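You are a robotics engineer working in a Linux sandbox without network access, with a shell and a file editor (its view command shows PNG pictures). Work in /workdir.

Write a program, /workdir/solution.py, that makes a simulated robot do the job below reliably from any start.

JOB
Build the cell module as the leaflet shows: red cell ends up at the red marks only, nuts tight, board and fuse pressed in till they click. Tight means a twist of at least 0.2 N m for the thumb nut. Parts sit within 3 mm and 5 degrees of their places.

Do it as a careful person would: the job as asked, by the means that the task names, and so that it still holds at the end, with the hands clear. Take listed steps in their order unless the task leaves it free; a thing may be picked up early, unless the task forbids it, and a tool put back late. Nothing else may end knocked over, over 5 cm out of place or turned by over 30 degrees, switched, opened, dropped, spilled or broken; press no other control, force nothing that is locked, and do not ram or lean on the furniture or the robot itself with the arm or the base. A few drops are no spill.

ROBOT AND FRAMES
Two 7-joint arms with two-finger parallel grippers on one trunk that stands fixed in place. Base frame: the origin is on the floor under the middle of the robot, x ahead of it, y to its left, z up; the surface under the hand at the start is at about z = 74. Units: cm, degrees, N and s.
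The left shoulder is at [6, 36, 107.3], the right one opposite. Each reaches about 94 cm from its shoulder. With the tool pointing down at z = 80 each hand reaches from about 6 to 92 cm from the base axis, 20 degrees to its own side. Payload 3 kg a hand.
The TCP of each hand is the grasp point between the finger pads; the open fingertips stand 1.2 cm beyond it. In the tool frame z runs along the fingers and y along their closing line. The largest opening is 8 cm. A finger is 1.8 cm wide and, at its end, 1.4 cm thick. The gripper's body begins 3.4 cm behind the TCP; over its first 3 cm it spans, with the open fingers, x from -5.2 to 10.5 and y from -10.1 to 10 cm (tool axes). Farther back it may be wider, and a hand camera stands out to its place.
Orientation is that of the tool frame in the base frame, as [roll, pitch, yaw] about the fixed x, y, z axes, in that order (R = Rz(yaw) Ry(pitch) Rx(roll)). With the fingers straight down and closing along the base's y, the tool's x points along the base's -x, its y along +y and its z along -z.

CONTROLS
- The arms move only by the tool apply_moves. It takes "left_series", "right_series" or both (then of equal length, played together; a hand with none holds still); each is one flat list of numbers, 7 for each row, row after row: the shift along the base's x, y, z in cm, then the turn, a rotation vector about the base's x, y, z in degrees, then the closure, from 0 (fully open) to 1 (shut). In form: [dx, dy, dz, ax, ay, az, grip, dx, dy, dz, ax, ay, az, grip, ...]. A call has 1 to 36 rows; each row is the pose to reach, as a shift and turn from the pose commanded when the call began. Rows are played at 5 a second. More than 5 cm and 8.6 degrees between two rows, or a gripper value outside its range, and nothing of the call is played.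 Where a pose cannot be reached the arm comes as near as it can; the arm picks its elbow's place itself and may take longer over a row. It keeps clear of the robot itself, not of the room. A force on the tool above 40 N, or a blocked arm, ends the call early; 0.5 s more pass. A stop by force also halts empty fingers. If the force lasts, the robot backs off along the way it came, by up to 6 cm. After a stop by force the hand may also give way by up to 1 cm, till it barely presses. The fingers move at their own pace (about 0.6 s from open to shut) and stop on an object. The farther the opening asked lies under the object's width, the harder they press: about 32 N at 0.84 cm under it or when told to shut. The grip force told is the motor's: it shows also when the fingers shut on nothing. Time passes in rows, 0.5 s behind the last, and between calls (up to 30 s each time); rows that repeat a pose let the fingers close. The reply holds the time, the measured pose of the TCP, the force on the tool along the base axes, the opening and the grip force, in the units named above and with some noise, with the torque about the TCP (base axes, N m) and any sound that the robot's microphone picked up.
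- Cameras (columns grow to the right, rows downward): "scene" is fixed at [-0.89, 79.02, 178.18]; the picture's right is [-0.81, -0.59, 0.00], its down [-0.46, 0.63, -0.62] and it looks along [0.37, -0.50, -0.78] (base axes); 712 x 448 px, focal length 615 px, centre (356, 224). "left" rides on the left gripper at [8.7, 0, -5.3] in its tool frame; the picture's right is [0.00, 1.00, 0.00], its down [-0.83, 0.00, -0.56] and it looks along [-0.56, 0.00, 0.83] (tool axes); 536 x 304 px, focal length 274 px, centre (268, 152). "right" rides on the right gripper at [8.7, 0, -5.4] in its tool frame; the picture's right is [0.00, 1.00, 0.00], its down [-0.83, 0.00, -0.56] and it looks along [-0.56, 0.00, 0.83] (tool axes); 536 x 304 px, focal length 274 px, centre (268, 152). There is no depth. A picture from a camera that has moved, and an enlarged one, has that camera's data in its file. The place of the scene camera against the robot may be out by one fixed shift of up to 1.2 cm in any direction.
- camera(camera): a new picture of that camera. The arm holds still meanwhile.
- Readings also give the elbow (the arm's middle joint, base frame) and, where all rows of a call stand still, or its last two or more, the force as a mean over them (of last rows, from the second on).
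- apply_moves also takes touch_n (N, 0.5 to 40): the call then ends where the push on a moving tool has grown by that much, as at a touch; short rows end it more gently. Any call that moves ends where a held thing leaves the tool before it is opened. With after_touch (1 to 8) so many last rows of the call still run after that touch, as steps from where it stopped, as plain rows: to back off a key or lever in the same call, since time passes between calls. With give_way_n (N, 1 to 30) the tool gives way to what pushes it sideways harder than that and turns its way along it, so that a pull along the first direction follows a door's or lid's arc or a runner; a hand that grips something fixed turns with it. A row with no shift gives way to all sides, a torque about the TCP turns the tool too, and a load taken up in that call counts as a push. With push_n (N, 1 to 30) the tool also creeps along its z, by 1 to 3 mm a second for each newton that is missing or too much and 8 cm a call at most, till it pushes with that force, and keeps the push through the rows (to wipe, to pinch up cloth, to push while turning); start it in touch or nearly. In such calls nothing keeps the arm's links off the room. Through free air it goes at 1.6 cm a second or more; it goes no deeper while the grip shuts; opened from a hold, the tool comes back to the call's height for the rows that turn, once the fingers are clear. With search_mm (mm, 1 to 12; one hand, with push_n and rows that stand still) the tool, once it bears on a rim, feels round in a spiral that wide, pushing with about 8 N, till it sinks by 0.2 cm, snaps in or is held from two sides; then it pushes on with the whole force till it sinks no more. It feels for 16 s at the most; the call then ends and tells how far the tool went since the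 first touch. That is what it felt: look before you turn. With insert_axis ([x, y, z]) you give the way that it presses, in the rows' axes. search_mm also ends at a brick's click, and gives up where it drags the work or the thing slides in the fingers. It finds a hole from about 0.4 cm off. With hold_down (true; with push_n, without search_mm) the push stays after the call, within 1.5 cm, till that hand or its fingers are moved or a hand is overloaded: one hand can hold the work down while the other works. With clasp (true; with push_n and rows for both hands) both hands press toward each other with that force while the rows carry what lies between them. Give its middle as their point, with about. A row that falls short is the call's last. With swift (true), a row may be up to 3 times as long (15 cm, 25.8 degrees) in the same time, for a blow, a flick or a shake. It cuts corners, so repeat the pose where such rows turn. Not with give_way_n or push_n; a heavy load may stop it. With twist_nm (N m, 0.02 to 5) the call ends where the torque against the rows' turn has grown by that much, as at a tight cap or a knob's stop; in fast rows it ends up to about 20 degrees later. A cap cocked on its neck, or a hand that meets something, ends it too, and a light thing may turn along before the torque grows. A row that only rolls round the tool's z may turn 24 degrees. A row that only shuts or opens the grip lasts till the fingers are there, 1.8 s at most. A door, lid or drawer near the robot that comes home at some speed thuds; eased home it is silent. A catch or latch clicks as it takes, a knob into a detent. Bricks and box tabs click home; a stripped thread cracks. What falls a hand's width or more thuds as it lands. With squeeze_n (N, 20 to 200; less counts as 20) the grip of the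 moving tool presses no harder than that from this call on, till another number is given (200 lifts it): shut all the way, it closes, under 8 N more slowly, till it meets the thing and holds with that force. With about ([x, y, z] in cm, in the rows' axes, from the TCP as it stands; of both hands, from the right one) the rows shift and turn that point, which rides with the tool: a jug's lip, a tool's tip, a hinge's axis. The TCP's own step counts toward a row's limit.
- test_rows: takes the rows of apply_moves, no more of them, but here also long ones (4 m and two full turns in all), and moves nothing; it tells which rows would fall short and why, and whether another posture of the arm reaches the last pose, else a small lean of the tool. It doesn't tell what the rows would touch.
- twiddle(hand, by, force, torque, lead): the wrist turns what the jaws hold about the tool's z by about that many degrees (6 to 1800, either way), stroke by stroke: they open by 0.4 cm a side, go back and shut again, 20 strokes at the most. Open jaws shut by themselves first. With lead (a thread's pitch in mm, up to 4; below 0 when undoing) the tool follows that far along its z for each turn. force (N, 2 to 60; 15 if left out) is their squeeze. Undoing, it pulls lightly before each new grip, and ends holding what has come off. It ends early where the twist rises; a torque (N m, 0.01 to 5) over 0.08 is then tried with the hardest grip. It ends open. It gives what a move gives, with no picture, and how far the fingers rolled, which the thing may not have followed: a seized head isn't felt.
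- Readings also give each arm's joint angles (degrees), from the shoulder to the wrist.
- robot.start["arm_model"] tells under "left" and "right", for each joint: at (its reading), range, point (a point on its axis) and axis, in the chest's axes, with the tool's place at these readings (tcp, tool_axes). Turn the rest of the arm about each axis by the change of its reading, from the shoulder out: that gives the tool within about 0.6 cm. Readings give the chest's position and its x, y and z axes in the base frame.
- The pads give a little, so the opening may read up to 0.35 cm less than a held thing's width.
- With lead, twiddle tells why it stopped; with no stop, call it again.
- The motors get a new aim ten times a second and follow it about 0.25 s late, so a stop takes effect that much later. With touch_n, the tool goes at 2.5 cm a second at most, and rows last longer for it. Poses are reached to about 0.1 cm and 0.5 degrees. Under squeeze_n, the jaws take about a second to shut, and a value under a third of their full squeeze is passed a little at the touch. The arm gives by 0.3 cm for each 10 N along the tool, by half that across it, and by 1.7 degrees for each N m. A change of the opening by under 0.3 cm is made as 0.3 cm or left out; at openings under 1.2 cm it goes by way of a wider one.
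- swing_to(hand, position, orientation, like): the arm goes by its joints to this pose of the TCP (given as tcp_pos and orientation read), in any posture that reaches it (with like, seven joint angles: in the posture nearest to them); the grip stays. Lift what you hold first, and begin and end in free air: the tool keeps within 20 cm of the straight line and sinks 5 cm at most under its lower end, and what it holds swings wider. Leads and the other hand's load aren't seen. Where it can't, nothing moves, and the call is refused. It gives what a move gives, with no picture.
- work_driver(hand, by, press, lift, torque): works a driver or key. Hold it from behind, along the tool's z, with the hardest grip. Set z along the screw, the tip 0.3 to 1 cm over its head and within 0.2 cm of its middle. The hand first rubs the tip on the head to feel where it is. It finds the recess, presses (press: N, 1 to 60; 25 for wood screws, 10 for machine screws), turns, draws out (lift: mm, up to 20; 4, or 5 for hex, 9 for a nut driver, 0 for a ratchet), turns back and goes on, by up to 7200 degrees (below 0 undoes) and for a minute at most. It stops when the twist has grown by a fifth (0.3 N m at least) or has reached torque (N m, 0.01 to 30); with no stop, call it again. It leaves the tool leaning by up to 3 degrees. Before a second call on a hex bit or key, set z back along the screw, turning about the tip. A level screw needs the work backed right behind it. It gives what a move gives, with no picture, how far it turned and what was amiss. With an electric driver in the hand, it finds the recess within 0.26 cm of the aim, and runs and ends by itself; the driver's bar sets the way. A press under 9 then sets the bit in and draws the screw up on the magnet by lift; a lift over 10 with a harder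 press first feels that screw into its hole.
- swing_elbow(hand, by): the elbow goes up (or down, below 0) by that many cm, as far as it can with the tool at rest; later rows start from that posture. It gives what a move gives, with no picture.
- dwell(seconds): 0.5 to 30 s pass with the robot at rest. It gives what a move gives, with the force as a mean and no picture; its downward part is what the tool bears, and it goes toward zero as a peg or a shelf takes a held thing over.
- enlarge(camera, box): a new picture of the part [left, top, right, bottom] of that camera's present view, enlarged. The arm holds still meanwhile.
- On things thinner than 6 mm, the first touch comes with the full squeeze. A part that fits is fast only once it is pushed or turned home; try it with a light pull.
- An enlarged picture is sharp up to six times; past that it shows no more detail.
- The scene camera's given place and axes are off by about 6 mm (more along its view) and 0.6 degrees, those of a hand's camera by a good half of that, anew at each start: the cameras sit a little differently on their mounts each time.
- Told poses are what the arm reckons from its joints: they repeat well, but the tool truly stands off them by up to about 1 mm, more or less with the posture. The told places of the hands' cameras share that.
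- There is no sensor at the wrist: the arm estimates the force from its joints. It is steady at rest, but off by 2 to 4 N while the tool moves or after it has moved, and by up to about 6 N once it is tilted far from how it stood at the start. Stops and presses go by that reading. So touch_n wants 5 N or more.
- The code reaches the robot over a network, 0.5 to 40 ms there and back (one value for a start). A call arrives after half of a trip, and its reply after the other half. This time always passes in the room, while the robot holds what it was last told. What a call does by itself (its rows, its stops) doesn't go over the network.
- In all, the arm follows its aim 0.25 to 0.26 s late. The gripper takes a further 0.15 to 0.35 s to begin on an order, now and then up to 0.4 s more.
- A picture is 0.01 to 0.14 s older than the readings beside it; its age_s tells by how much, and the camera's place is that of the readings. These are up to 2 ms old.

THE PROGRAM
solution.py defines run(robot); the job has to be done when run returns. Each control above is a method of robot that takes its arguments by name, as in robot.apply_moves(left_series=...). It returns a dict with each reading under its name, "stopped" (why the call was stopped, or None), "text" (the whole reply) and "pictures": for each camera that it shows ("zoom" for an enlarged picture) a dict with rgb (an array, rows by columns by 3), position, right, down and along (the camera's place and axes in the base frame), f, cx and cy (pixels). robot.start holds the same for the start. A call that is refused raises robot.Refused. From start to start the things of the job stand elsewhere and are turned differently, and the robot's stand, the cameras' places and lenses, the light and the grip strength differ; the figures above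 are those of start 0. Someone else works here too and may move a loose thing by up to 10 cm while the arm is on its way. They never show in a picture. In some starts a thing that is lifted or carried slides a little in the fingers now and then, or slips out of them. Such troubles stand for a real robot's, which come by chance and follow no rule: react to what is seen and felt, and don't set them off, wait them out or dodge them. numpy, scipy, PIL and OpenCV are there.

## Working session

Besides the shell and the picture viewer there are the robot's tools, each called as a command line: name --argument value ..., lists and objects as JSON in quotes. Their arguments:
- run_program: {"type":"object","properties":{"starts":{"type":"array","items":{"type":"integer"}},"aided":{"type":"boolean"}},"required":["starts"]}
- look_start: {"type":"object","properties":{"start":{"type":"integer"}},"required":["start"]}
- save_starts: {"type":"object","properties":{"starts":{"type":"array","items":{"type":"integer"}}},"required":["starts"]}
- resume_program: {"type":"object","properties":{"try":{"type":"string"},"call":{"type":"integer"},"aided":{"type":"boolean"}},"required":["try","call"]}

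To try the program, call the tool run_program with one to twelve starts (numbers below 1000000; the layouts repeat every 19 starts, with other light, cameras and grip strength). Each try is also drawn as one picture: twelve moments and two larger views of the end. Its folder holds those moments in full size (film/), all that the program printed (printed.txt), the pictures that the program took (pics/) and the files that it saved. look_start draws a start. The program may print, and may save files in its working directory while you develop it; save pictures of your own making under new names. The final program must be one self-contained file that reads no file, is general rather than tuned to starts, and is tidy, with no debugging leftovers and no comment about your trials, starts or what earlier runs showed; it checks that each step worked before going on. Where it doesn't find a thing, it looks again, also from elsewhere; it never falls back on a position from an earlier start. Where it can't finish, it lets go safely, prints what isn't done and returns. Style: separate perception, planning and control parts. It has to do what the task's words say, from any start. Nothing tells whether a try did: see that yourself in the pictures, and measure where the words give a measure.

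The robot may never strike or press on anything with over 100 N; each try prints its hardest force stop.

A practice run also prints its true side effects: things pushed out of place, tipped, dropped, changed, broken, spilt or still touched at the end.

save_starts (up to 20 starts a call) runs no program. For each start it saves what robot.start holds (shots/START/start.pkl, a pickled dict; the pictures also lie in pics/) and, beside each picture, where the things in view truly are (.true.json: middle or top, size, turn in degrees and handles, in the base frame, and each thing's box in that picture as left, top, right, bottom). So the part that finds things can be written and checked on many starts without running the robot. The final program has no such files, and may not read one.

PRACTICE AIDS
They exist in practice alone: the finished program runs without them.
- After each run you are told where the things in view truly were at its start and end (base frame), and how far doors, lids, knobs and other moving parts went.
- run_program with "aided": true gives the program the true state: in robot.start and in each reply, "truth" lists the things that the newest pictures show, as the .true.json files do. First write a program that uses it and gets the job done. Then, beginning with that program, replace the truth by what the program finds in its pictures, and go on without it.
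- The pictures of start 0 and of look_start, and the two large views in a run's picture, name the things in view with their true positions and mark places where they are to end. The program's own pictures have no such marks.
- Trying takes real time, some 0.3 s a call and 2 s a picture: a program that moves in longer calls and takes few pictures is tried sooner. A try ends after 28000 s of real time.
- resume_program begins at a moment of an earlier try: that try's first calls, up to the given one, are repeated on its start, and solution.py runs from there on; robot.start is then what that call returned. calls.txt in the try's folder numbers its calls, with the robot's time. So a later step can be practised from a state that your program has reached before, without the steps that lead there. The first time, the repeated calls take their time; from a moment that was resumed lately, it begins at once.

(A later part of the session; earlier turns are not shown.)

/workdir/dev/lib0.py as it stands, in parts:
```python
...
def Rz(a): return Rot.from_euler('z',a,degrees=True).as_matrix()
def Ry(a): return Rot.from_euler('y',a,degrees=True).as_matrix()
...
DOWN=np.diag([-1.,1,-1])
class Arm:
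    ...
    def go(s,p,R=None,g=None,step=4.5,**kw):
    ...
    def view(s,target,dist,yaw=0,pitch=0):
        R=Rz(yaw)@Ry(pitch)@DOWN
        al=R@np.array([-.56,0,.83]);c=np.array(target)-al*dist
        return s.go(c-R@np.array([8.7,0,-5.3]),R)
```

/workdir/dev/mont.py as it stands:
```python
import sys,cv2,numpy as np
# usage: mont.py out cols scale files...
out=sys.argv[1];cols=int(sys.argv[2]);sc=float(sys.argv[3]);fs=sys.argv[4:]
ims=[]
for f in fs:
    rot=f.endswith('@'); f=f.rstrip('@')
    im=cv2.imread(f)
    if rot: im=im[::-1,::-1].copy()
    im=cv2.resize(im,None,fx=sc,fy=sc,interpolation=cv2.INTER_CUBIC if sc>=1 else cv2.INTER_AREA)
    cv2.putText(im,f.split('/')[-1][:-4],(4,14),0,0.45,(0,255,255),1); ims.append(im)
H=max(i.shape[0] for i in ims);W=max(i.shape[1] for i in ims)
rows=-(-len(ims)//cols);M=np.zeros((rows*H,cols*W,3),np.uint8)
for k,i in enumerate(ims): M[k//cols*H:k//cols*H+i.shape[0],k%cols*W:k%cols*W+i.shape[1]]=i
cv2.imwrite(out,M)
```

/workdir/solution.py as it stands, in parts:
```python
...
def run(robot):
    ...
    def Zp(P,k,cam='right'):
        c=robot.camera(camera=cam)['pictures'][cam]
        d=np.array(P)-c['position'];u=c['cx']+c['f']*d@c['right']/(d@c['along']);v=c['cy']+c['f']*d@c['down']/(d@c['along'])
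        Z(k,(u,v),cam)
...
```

View /workdir/v/a.png

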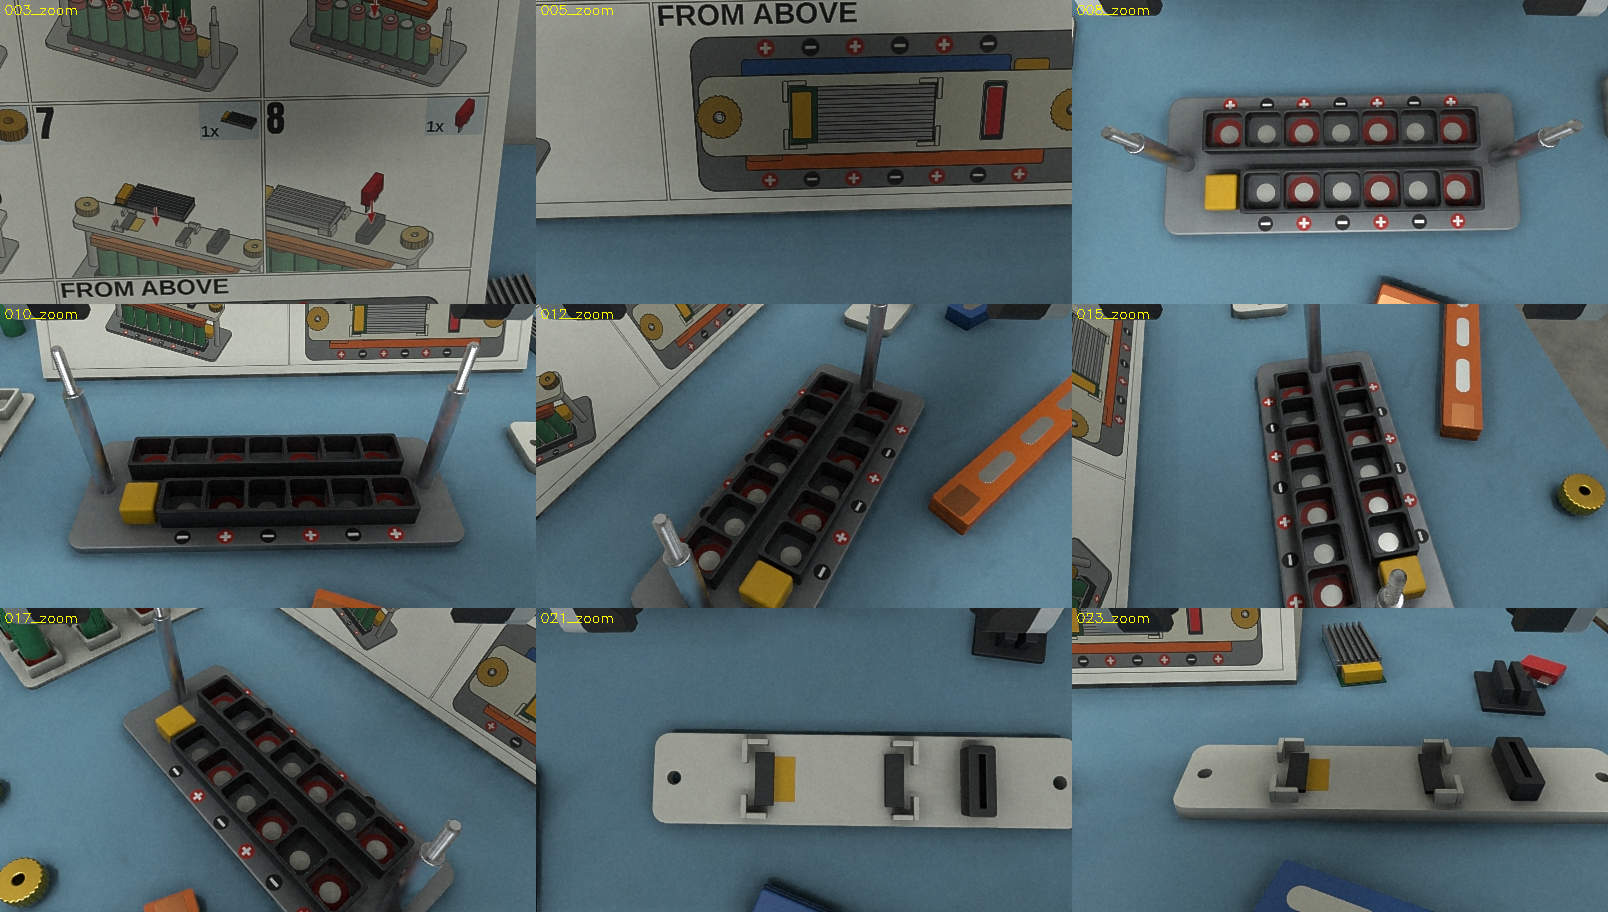

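View /workdir/v/b.png

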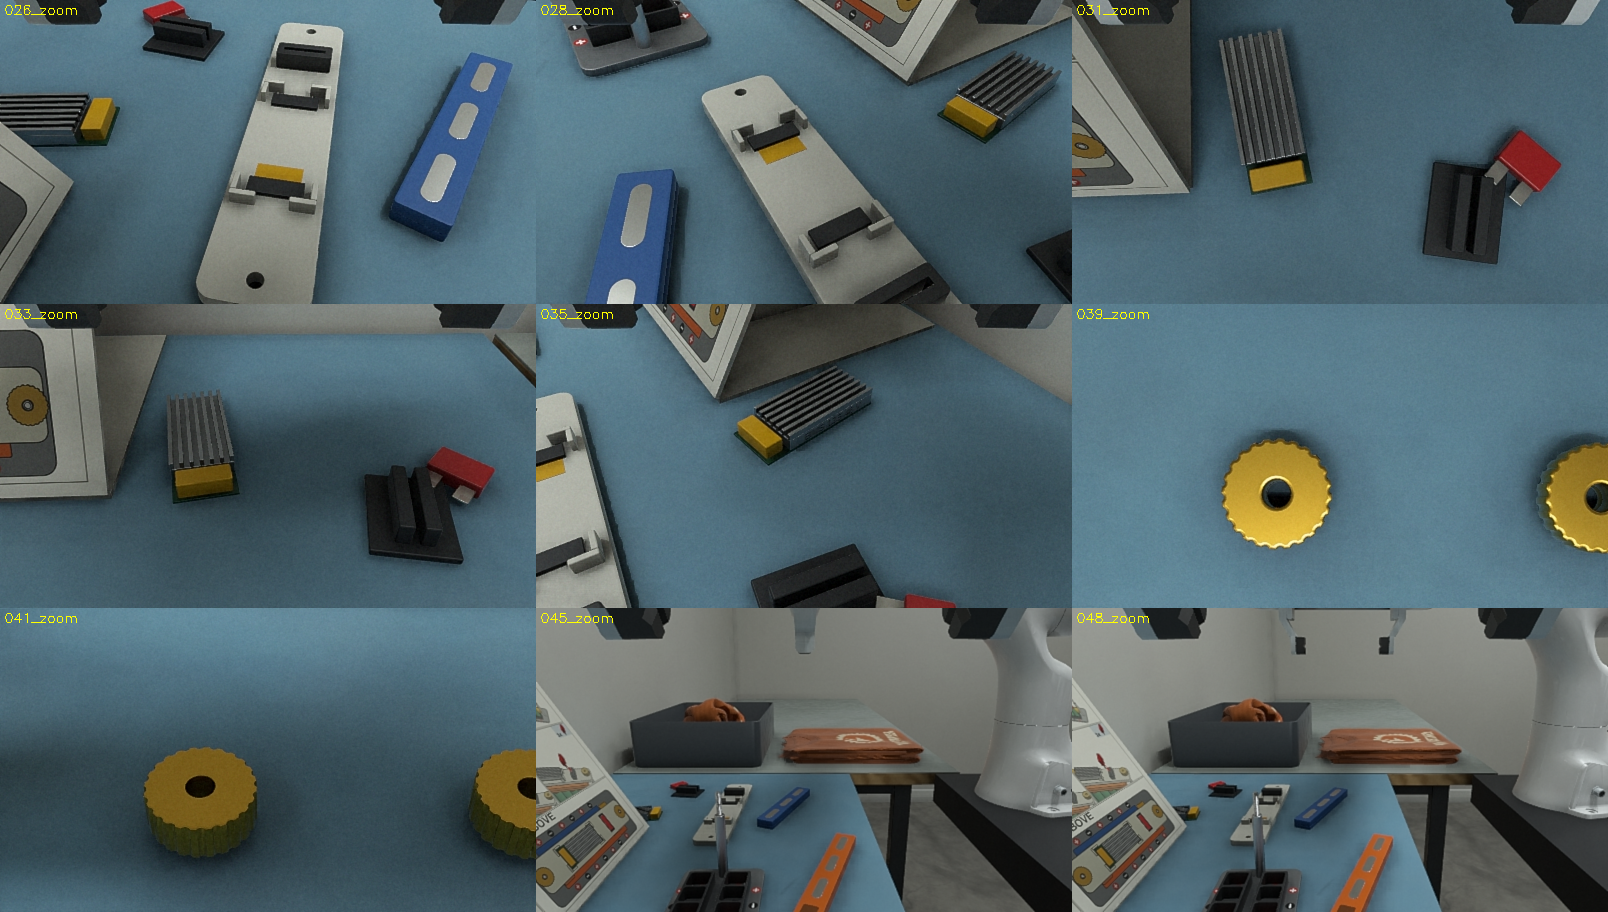

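```bash
cd /workdir; cat > dev/meas.py <<'E'
import sys; sys.path.insert(0,'/workdir/dev')
from lib0 import *
import glob,os
from scipy.optimize import least_squares
def load(run,n,corr=None):
    f=glob.glob(f'/workdir/runs/{run}*/pics/{n:03d}_*.png')[0]
    c=json.load(open(f[:-4]+'.json'));c['rgb']=cv2.imread(f)
    c['R0']=np.array([c['right'],c['down'],c['along']]).T; u,_,vt=np.linalg.svd(c['R0']);c['R0']=u@vt
    c['p0']=np.array(c['position']);setcorr(c,np.zeros(6) if corr is None else corr);return c
def setcorr(c,k):
    c['R']=c['R0']@Rot.from_rotvec(k[3:6],degrees=True).as_matrix();c['p']=c['p0']+c['R0']@k[:3]
def proj(c,P):
    d=(np.asarray(P,float)-c['p'])@c['R'];return np.stack([c['cx']+c['f']*d[...,0]/d[...,2],c['cy']+c['f']*d[...,1]/d[...,2]],-1)
def ray(c,uv):
    uv=np.asarray(uv,float);d=np.stack([(uv[...,0]-c['cx'])/c['f'],(uv[...,1]-c['cy'])/c['f'],np.ones(uv.shape[:-1])],-1)@c['R'].T;return d
def hit(c,uv,z):
    d=ray(c,uv);return c['p']+d*((z-c['p'][2])/d[...,2])[...,None]
def ortho(c,o,yaw,z,xr,yr,s=40,grid=True,gain=1.0):
    xs=np.arange(xr[0],xr[1],1/s);ys=np.arange(yr[1],yr[0],-1/s);X,Y=np.meshgrid(xs,ys)
    P=np.stack([X,Y,0*X],-1)@Rz(yaw).T+[o[0],o[1],z];uv=(proj(c,P)-.5).astype(np.float32)
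    im=cv2.remap(c['rgb'],uv[...,0],uv[...,1],cv2.INTER_CUBIC)
    im=(255*np.clip(im/255.*gain,0,1)**(0.6 if gain>1 else 1)).astype(np.uint8)
    if grid:
        for x in range(int(np.ceil(xr[0])),int(xr[1])+1):
            cv2.putText(im,str(x),(int((x-xr[0])*s)-4,10),0,.35,(0,255,255),1)
            for y in range(int(np.ceil(yr[0])),int(yr[1])+1):
                cv2.drawMarker(im,(int(round((x-xr[0])*s)),int(round((yr[1]-y)*s))),(0,255,255),0,5)
        for y in range(int(np.ceil(yr[0])),int(yr[1])+1): cv2.putText(im,str(y),(0,int((yr[1]-y)*s)+4),0,.35,(0,255,255),1)
    return im
E
python3 - <<'E'
import sys; sys.path.insert(0,'/workdir/dev')
from meas import *
a=[ortho(load('004',n),(54,0),91,74.4,(-12.5,12.5),(-5.5,5.5),40,gain=1.2) for n in (8,10)]
cv2.imwrite('/workdir/v/a.png',np.vstack(a))
print(open('/workdir/runs/004_start1/pics/008_zoom.json').read())
E
```

```text
{"position": [49.82, 0.0, 103.68], "right": [-0.0043, 1.0, 0.003], "down": [0.9866, 0.0037, 0.1629], "along": [0.1629, 0.0037, -0.9866], "f": 437.5, "cx": 268.0, "cy": 152.0, "age_s": 0.075}
```

View /workdir/v/a.png

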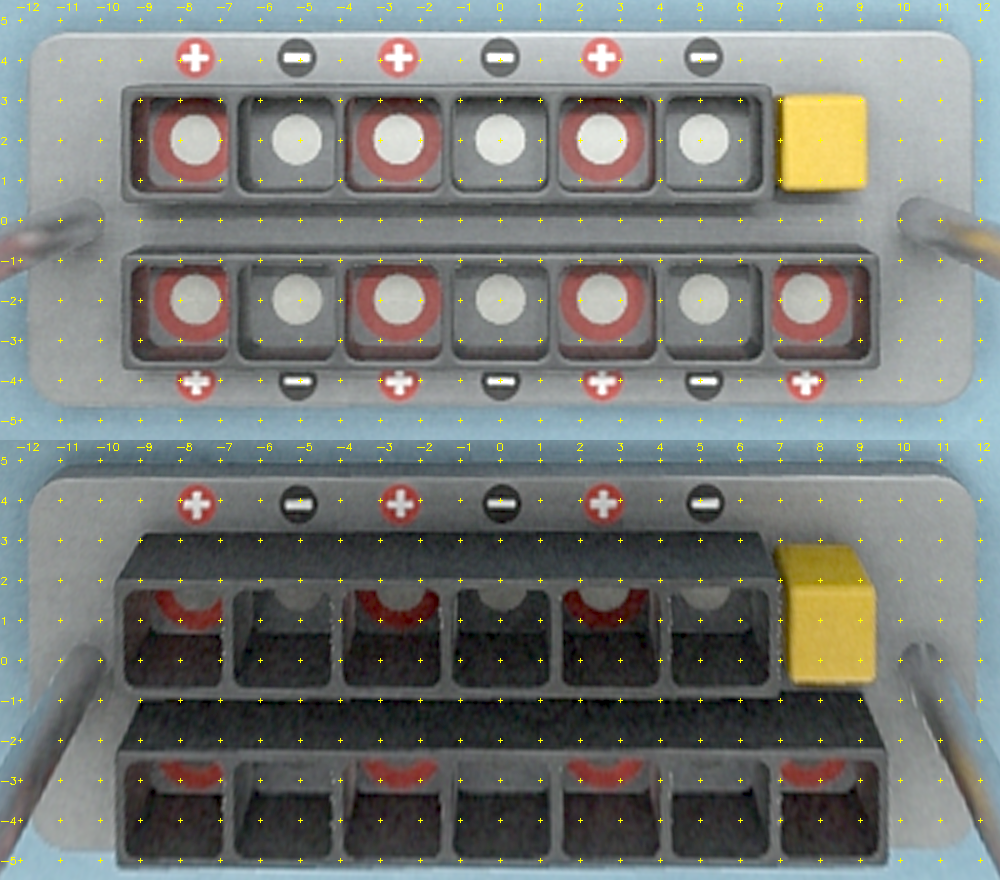

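```bash
cd /workdir
cat dev/lib0.py > solution.py; cat >> solution.py <<'E'
def run(robot):
    L=Arm(robot,'left');R=Arm(robot,'right')
    L.go([55,12,108],Rz(0)@DOWN)
    R.go([55,-12,106],Rz(90)@Ry(-56)@DOWN)
    robot.camera(camera='right')
    L.go([55,12,100],Rz(0)@DOWN)
    robot.enlarge(camera='right',box=[134,76,402,228])
    L.go([55,12,100],Rz(90)@DOWN)
    robot.enlarge(camera='right',box=[134,76,402,228])
    L.go([55,12,100],Rz(90)@DOWN,g=1)
    robot.enlarge(camera='right',box=[134,76,402,228])
    R.go([50,-30,110],DOWN)
    L.go([62,46,95],Rz(-90)@DOWN,g=0.6)
    for yaw,ps in((-90,(0,-10,-20,-30,-45)),(90,(30,40,50,60,70,80))):
        L.go([62,46,95],DOWN)
        for p in ps:
            Rm=Rz(yaw)@Ry(p)@DOWN
            L.go([62,42,86],Rm)
            o=L.go([62,42,73.5],Rm,step=1,touch_n=6)
            print(yaw,p,o['left_tcp_pos'],o['left_orientation'],o['left_wrist_force'],o['left_moment'],o['left_joint angles'])
            o=robot.dwell(seconds=.5)
            print('   ',o['left_tcp_pos'],o['left_wrist_force'])
            L.go([62,42,86],Rm)
        robot.camera(camera='scene')
E
```

```text
(no output)
```

run_program --starts '[4]'

```text
start 4: the program ran to its end; ended at 117 s after 59 calls; force stops 2, the hardest at 40 N; side effects: none; picture: runs/005_start4/film.png
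truly, at the start (base frame, cm): battery base middle [65.0, -2.4, 79.4], turned -86.0 degrees; battery cell middle [58.2, 27.6, 77.9], turned 97.0 degrees; battery cell middle [48.8, 22.3, 77.9], turned 144.0 degrees; battery cell middle [63.7, 24.2, 77.9], turned -169.0 degrees; battery cell middle [53.2, 26.9, 77.9], turned -122.0 degrees; battery cell middle [47.8, 30.3, 77.9], turned -75.0 degrees; battery cell middle [59.2, 19.6, 77.9], turned -28.0 degrees; battery cell middle [51.4, 9.9, 77.5], turned 143.0 degrees; battery cell middle [77.1, 31.4, 77.5], turned -56.0 degrees; battery cell middle [49.3, 18.4, 77.9], turned 113.0 degrees; battery cell middle [64.2, 20.3, 77.9], turned 160.0 degrees; battery cell middle [53.7, 23.0, 77.9], turned -153.0 degrees; battery cell middle [48.3, 26.3, 77.9], turned -106.0 degrees; battery cell middle [57.7, 31.5, 77.9], turned -59.0 degrees; long contact strip middle [43.9, -15.6, 74.7], turned -92.0 degrees; short contact strip middle [54.0, -27.7, 74.7], turned 109.0 degrees
truly, at the end (base frame, cm): battery base middle [65.0, -2.4, 79.4], turned -86.0 degrees; battery cell middle [58.2, 27.6, 77.9], turned 97.0 degrees; battery cell middle [48.8, 22.3, 77.9], turned 144.0 degrees; battery cell middle [63.7, 24.2, 77.9], turned -169.0 degrees; battery cell middle [53.2, 26.9, 77.9], turned -122.0 degrees; battery cell middle [47.8, 30.3, 77.9], turned -75.0 degrees; battery cell middle [59.2, 19.6, 77.9], turned -28.0 degrees; battery cell middle [51.4, 9.9, 77.5], turned 143.0 degrees; battery cell middle [77.1, 31.4, 77.5], turned -56.0 degrees; battery cell middle [49.3, 18.4, 77.9], turned 113.0 degrees; battery cell middle [64.2, 20.3, 77.9], turned 160.0 degrees; battery cell middle [53.7, 23.0, 77.9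], turned -153.0 degrees; battery cell middle [48.3, 26.3, 77.9], turned -106.0 degrees; battery cell middle [57.7, 31.5, 77.9], turned -59.0 degrees; long contact strip middle [43.9, -15.6, 74.7], turned -92.0 degrees; short contact strip middle [54.0, -27.7, 74.7], turned 109.0 degrees
-0.1, 0.9] [0.1, -0.02, 0.3] [-30.2, 40.3, 18.5, 115.1, 28.7, 38.0, -129.6]
    [62.06, 42.03, 75.48] [-0.6, 0.0, 0.9]
STOP stopped in row 10 (left hand): the force on the tool changed by as much as was asked; the commanded pose now lies on the row's line, as far along as the tool got
-90 -45 [62.01, 41.99, 77.11] [179.8, 44.4, 90.0] [-0.8, -0.8, 1.5] [0.52, 0.01, 0.29] [-37.1, 42.7, 21.9, 111.0, 36.1, 50.4, -137.4]
    [62.01, 41.99, 77.12] [-0.8, -0.6, 1.5]
STOP stopped in row 12 (left hand): the force on the tool changed by as much as was asked; the commanded pose now lies on the row's line, as far along as the tool got
90 30 [62.0, 41.96, 75.46] [179.8, -29.6, -89.8] [0.0, 0.0, 0.5] [0.1, 0.17, 0.36] [-13.8, 38.5, 2.1, 113.9, 42.7, 43.0, 42.3]
    [62.0, 41.95, 75.46] [0.1, -0.1, 0.6]
STOP stopped in row 12 (left hand): the force on the tool changed by as much as was asked; the commanded pose now lies on the row's line, as far along as the tool got
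90 40 [62.02, 42.01, 75.44] [-179.9, -40.1, -90.1] [-0.1, -0.7, -0.1] [0.29, 0.01, 0.08] [-18.1, 41.3, 3.1, 110.2, 48.2, 52.6, 36.1]
    [62.03, 41.99, 75.44] [0.1, -0.5, -0.3]
STOP stopped in row 12 (left hand): the force on the tool changed by as much as was asked; the commanded pose now lies on the row's line, as far along as the tool got
90 50 [61.98, 42.04, 75.45] [-179.8, -49.9, -90.2] [-0.3, 1.1, 0.7] [0.25, -0.09, 0.31] [-21.9, 44.8, 3.9, 106.1, 51.5, 61.9, 32.3]
    [62.0, 42.02, 75.45] [0.1, 0.8, 0.0]
STOP stopped in row 11 (left hand): the force on the tool changed by as much as was asked; the commanded pose now lies on the row's line, as far along as the tool got
90 60 [61.95, 42.01, 76.18] [179.8, -59.8, -89.9] [-2.1, 0.4, 1.9] [0.32, 0.05, 0.45] [-25.5, 48.1, 4.9, 102.2, 53.8, 71.5, 30.6]
    [61.95, 42.02, 76.2] [-1.5, -0.2, 1.0]
STOP stopped in row 10 (left hand): the force on the tool changed by as much as was asked; the commanded pose now lies on the row's line, as far along as the tool got
90 70 [62.03, 41.99, 77.33] [-179.4, -70.1, -90.3] [0.2, -1.0, 0.2] [0.47, 0.06, 0.34] [-29.2, 51.8, 6.4, 98.1, 56.1, 81.0, 29.5]
    [62.03, 41.99, 77.34] [0.3, -0.8, 0.2]
STOP stopped in row 9 (left hand): the force on the tool changed by as much as was asked; the commanded pose now lies on the row's line, as far along as the tool got
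90 80 [62.02, 41.9, 78.3] [178.8, -79.9, -89.1] [0.4, -0.1, 0.6] [0.35, 0.09, 0.47] [-32.3, 56.1, 8.0, 93.5, 57.4, 89.9, 29.9]
    [62.02, 41.91, 78.31] [0.3, -0.2, 0.6]
```

```bash
cd /workdir; r=$(ls -d runs/*|tail -1); cat $r/printed.txt | cut -c1-220; python3 dev/mont.py v/a.png 3 1 $(for f in $r/pics/*zoom.png; do echo $f@; done)
```

```text
STOP stopped in row 12 (left hand): the force on the tool passed its limit at 40 N (the readings are from after the stop); the commanded pose is now the measured one
-90 0 [61.97, 41.97, 75.18] [180.0, 0.0, 90.1] [0.7, -1.2, 1.5] [0.41, 0.19, -0.01] [-7.6, 35.7, 1.3, 121.8, -1.9, 22.5, -94.6]
    [61.97, 41.97, 75.18] [0.7, -1.0, 1.3]
STOP stopped in row 12 (left hand): the force on the tool passed its limit at 40 N (the readings are from after the stop); the commanded pose is now the measured one
-90 -10 [61.96, 41.95, 75.3] [179.9, 10.1, 90.0] [-0.9, -2.0, 1.1] [0.34, -0.15, 0.29] [-16.5, 36.2, 9.0, 120.6, 10.9, 25.5, -109.2]
    [61.97, 41.95, 75.31] [-0.4, -1.8, 0.5]
STOP stopped in row 12 (left hand): the force on the tool changed by as much as was asked; the commanded pose now lies on the row's line, as far along as the tool got
-90 -20 [61.98, 42.0, 75.4] [-179.8, 20.1, 90.0] [-0.6, -0.9, 1.4] [0.21, 0.14, 0.27] [-24.0, 37.8, 14.6, 118.1, 21.0, 31.1, -120.7]
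    [61.99, 42.0, 75.4] [-0.3, -1.1, 0.9]
STOP stopped in row 12 (left hand): the force on the tool changed by as much as was asked; the commanded pose now lies on the row's line, as far along as the tool got
-90 -30 [62.05, 42.03, 75.48] [180.0, 30.2, 90.0] [-0.7, -0.1, 0.9] [0.1, -0.02, 0.3] [-30.2, 40.3, 18.5, 115.1, 28.7, 38.0, -129.6]
    [62.06, 42.03, 75.48] [-0.6, 0.0, 0.9]
STOP stopped in row 10 (left hand): the force on the tool changed by as much as was asked; the commanded pose now lies on the row's line, as far along as the tool got
-90 -45 [62.01, 41.99, 77.11] [179.8, 44.4, 90.0] [-0.8, -0.8, 1.5] [0.52, 0.01, 0.29] [-37.1, 42.7, 21.9, 111.0, 36.1, 50.4, -137.4]
    [62.01, 41.99, 77.12] [-0.8, -0.6, 1.5]
STOP stopped in row 12 (left hand): the force on the tool changed by as much as was asked; the commanded pose now lies on the row's line, as far along as the tool got
90 30 [62.0, 41.96, 75.46] [179.8, -29.6, -89.8] [0.0, 0.0, 0.5] [0.1, 0.17, 0.36] [-13.8, 38.5, 2.1, 113.9, 42.7, 43.0, 42.3]
    [62.0, 41.95, 75.46] [0.1, -0.1, 0.6]
STOP stopped in row 12 (left hand): the force on the tool changed by as much as was asked; the commanded pose now lies on the row's line, as far along as the tool got
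90 40 [62.02, 42.01, 75.44] [-179.9, -40.1, -90.1] [-0.1, -0.7, -0.1] [0.29, 0.01, 0.08] [-18.1, 41.3, 3.1, 110.2, 48.2, 52.6, 36.1]
    [62.03, 41.99, 75.44] [0.1, -0.5, -0.3]
STOP stopped in row 12 (left hand): the force on the tool changed by as much as was asked; the commanded pose now lies on the row's line, as far along as the tool got
90 50 [61.98, 42.04, 75.45] [-179.8, -49.9, -90.2] [-0.3, 1.1, 0.7] [0.25, -0.09, 0.31] [-21.9, 44.8, 3.9, 106.1, 51.5, 61.9, 32.3]
    [62.0, 42.02, 75.45] [0.1, 0.8, 0.0]
STOP stopped in row 11 (left hand): the force on the tool changed by as much as was asked; the commanded pose now lies on the row's line, as far along as the tool got
90 60 [61.95, 42.01, 76.18] [179.8, -59.8, -89.9] [-2.1, 0.4, 1.9] [0.32, 0.05, 0.45] [-25.5, 48.1, 4.9, 102.2, 53.8, 71.5, 30.6]
    [61.95, 42.02, 76.2] [-1.5, -0.2, 1.0]
STOP stopped in row 10 (left hand): the force on the tool changed by as much as was asked; the commanded pose now lies on the row's line, as far along as the tool got
90 70 [62.03, 41.99, 77.33] [-179.4, -70.1, -90.3] [0.2, -1.0, 0.2] [0.47, 0.06, 0.34] [-29.2, 51.8, 6.4, 98.1, 56.1, 81.0, 29.5]
    [62.03, 41.99, 77.34] [0.3, -0.8, 0.2]
STOP stopped in row 9 (left hand): the force on the tool changed by as much as was asked; the commanded pose now lies on the row's line, as far along as the tool got
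90 80 [62.02, 41.9, 78.3] [178.8, -79.9, -89.1] [0.4, -0.1, 0.6] [0.35, 0.09, 0.47] [-32.3, 56.1, 8.0, 93.5, 57.4, 89.9, 29.9]
    [62.02, 41.91, 78.31] [0.3, -0.2, 0.6]
```

View /workdir/v/a.png

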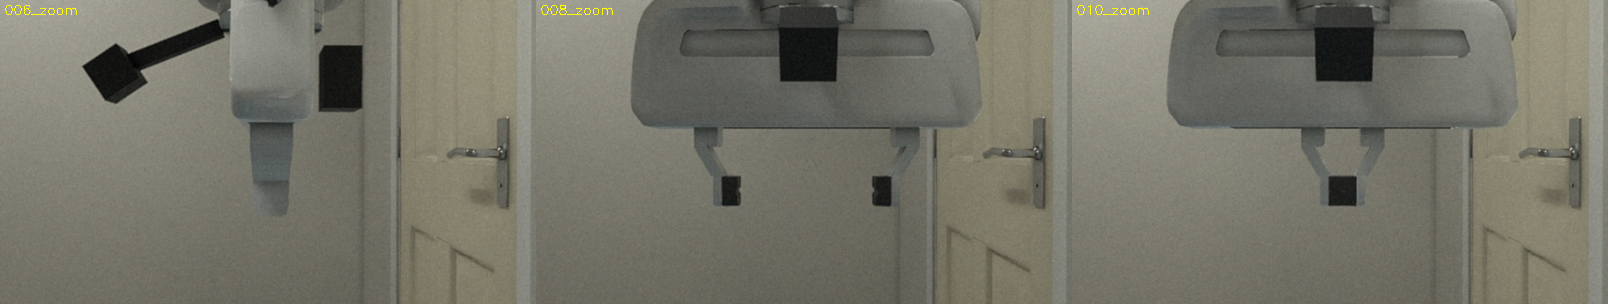

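```bash
cd /workdir
cat dev/lib0.py > solution.py; cat >> solution.py <<'E'
def run(robot):
    L=Arm(robot,'left');R=Arm(robot,'right')
    T={t['name']:t for t in robot.start['truth']}
    b=np.array(T['battery base']['centre']);b[2]=75
    log=[]
    def shot(A,k,tag):
        if k==1: o=robot.camera(camera=A.side);c=o['pictures'][A.side]
        else: o=robot.enlarge(camera=A.side,box=[268-268/k,130-152/k,268+268/k,130+152/k]);c=o['pictures']['zoom']
        log.append((tag,A.side,c,{k:v for k,v in A.last.items() if k not in('truth','text','pictures')}))
    def cam(A,c,yaw=0,pitch=22):
        Rm=Rz(yaw)@Ry(pitch)@DOWN
        A.last=A.go(np.array(c)-Rm@np.array([8.7,0,-5.3]),Rm)
    cam(L,[42,34,121]);shot(L,1,'s')
    cam(R,[42,-40,121]);shot(R,1,'s')
    cam(L,[42,10,121]);shot(L,1,'s')
    cam(L,[36,34,121])
    cam(R,[42,-14,121]);shot(R,1,'s')
    for A,sg in((R,1),(L,-1)):
        for yaw,pitch,dist in((0,22,26),(0,-8,26),(80*sg,15,26),(-45*sg,5,28),(30*sg,15,40)):
            A.last=A.view(b,dist,yaw,pitch);shot(A,1.7*dist/26,'b')
        cam(A,[36,-sg*36,121])
    pickle.dump((log,robot.start['truth']),open('log.pkl','wb'))
E
```

```text
(no output)
```

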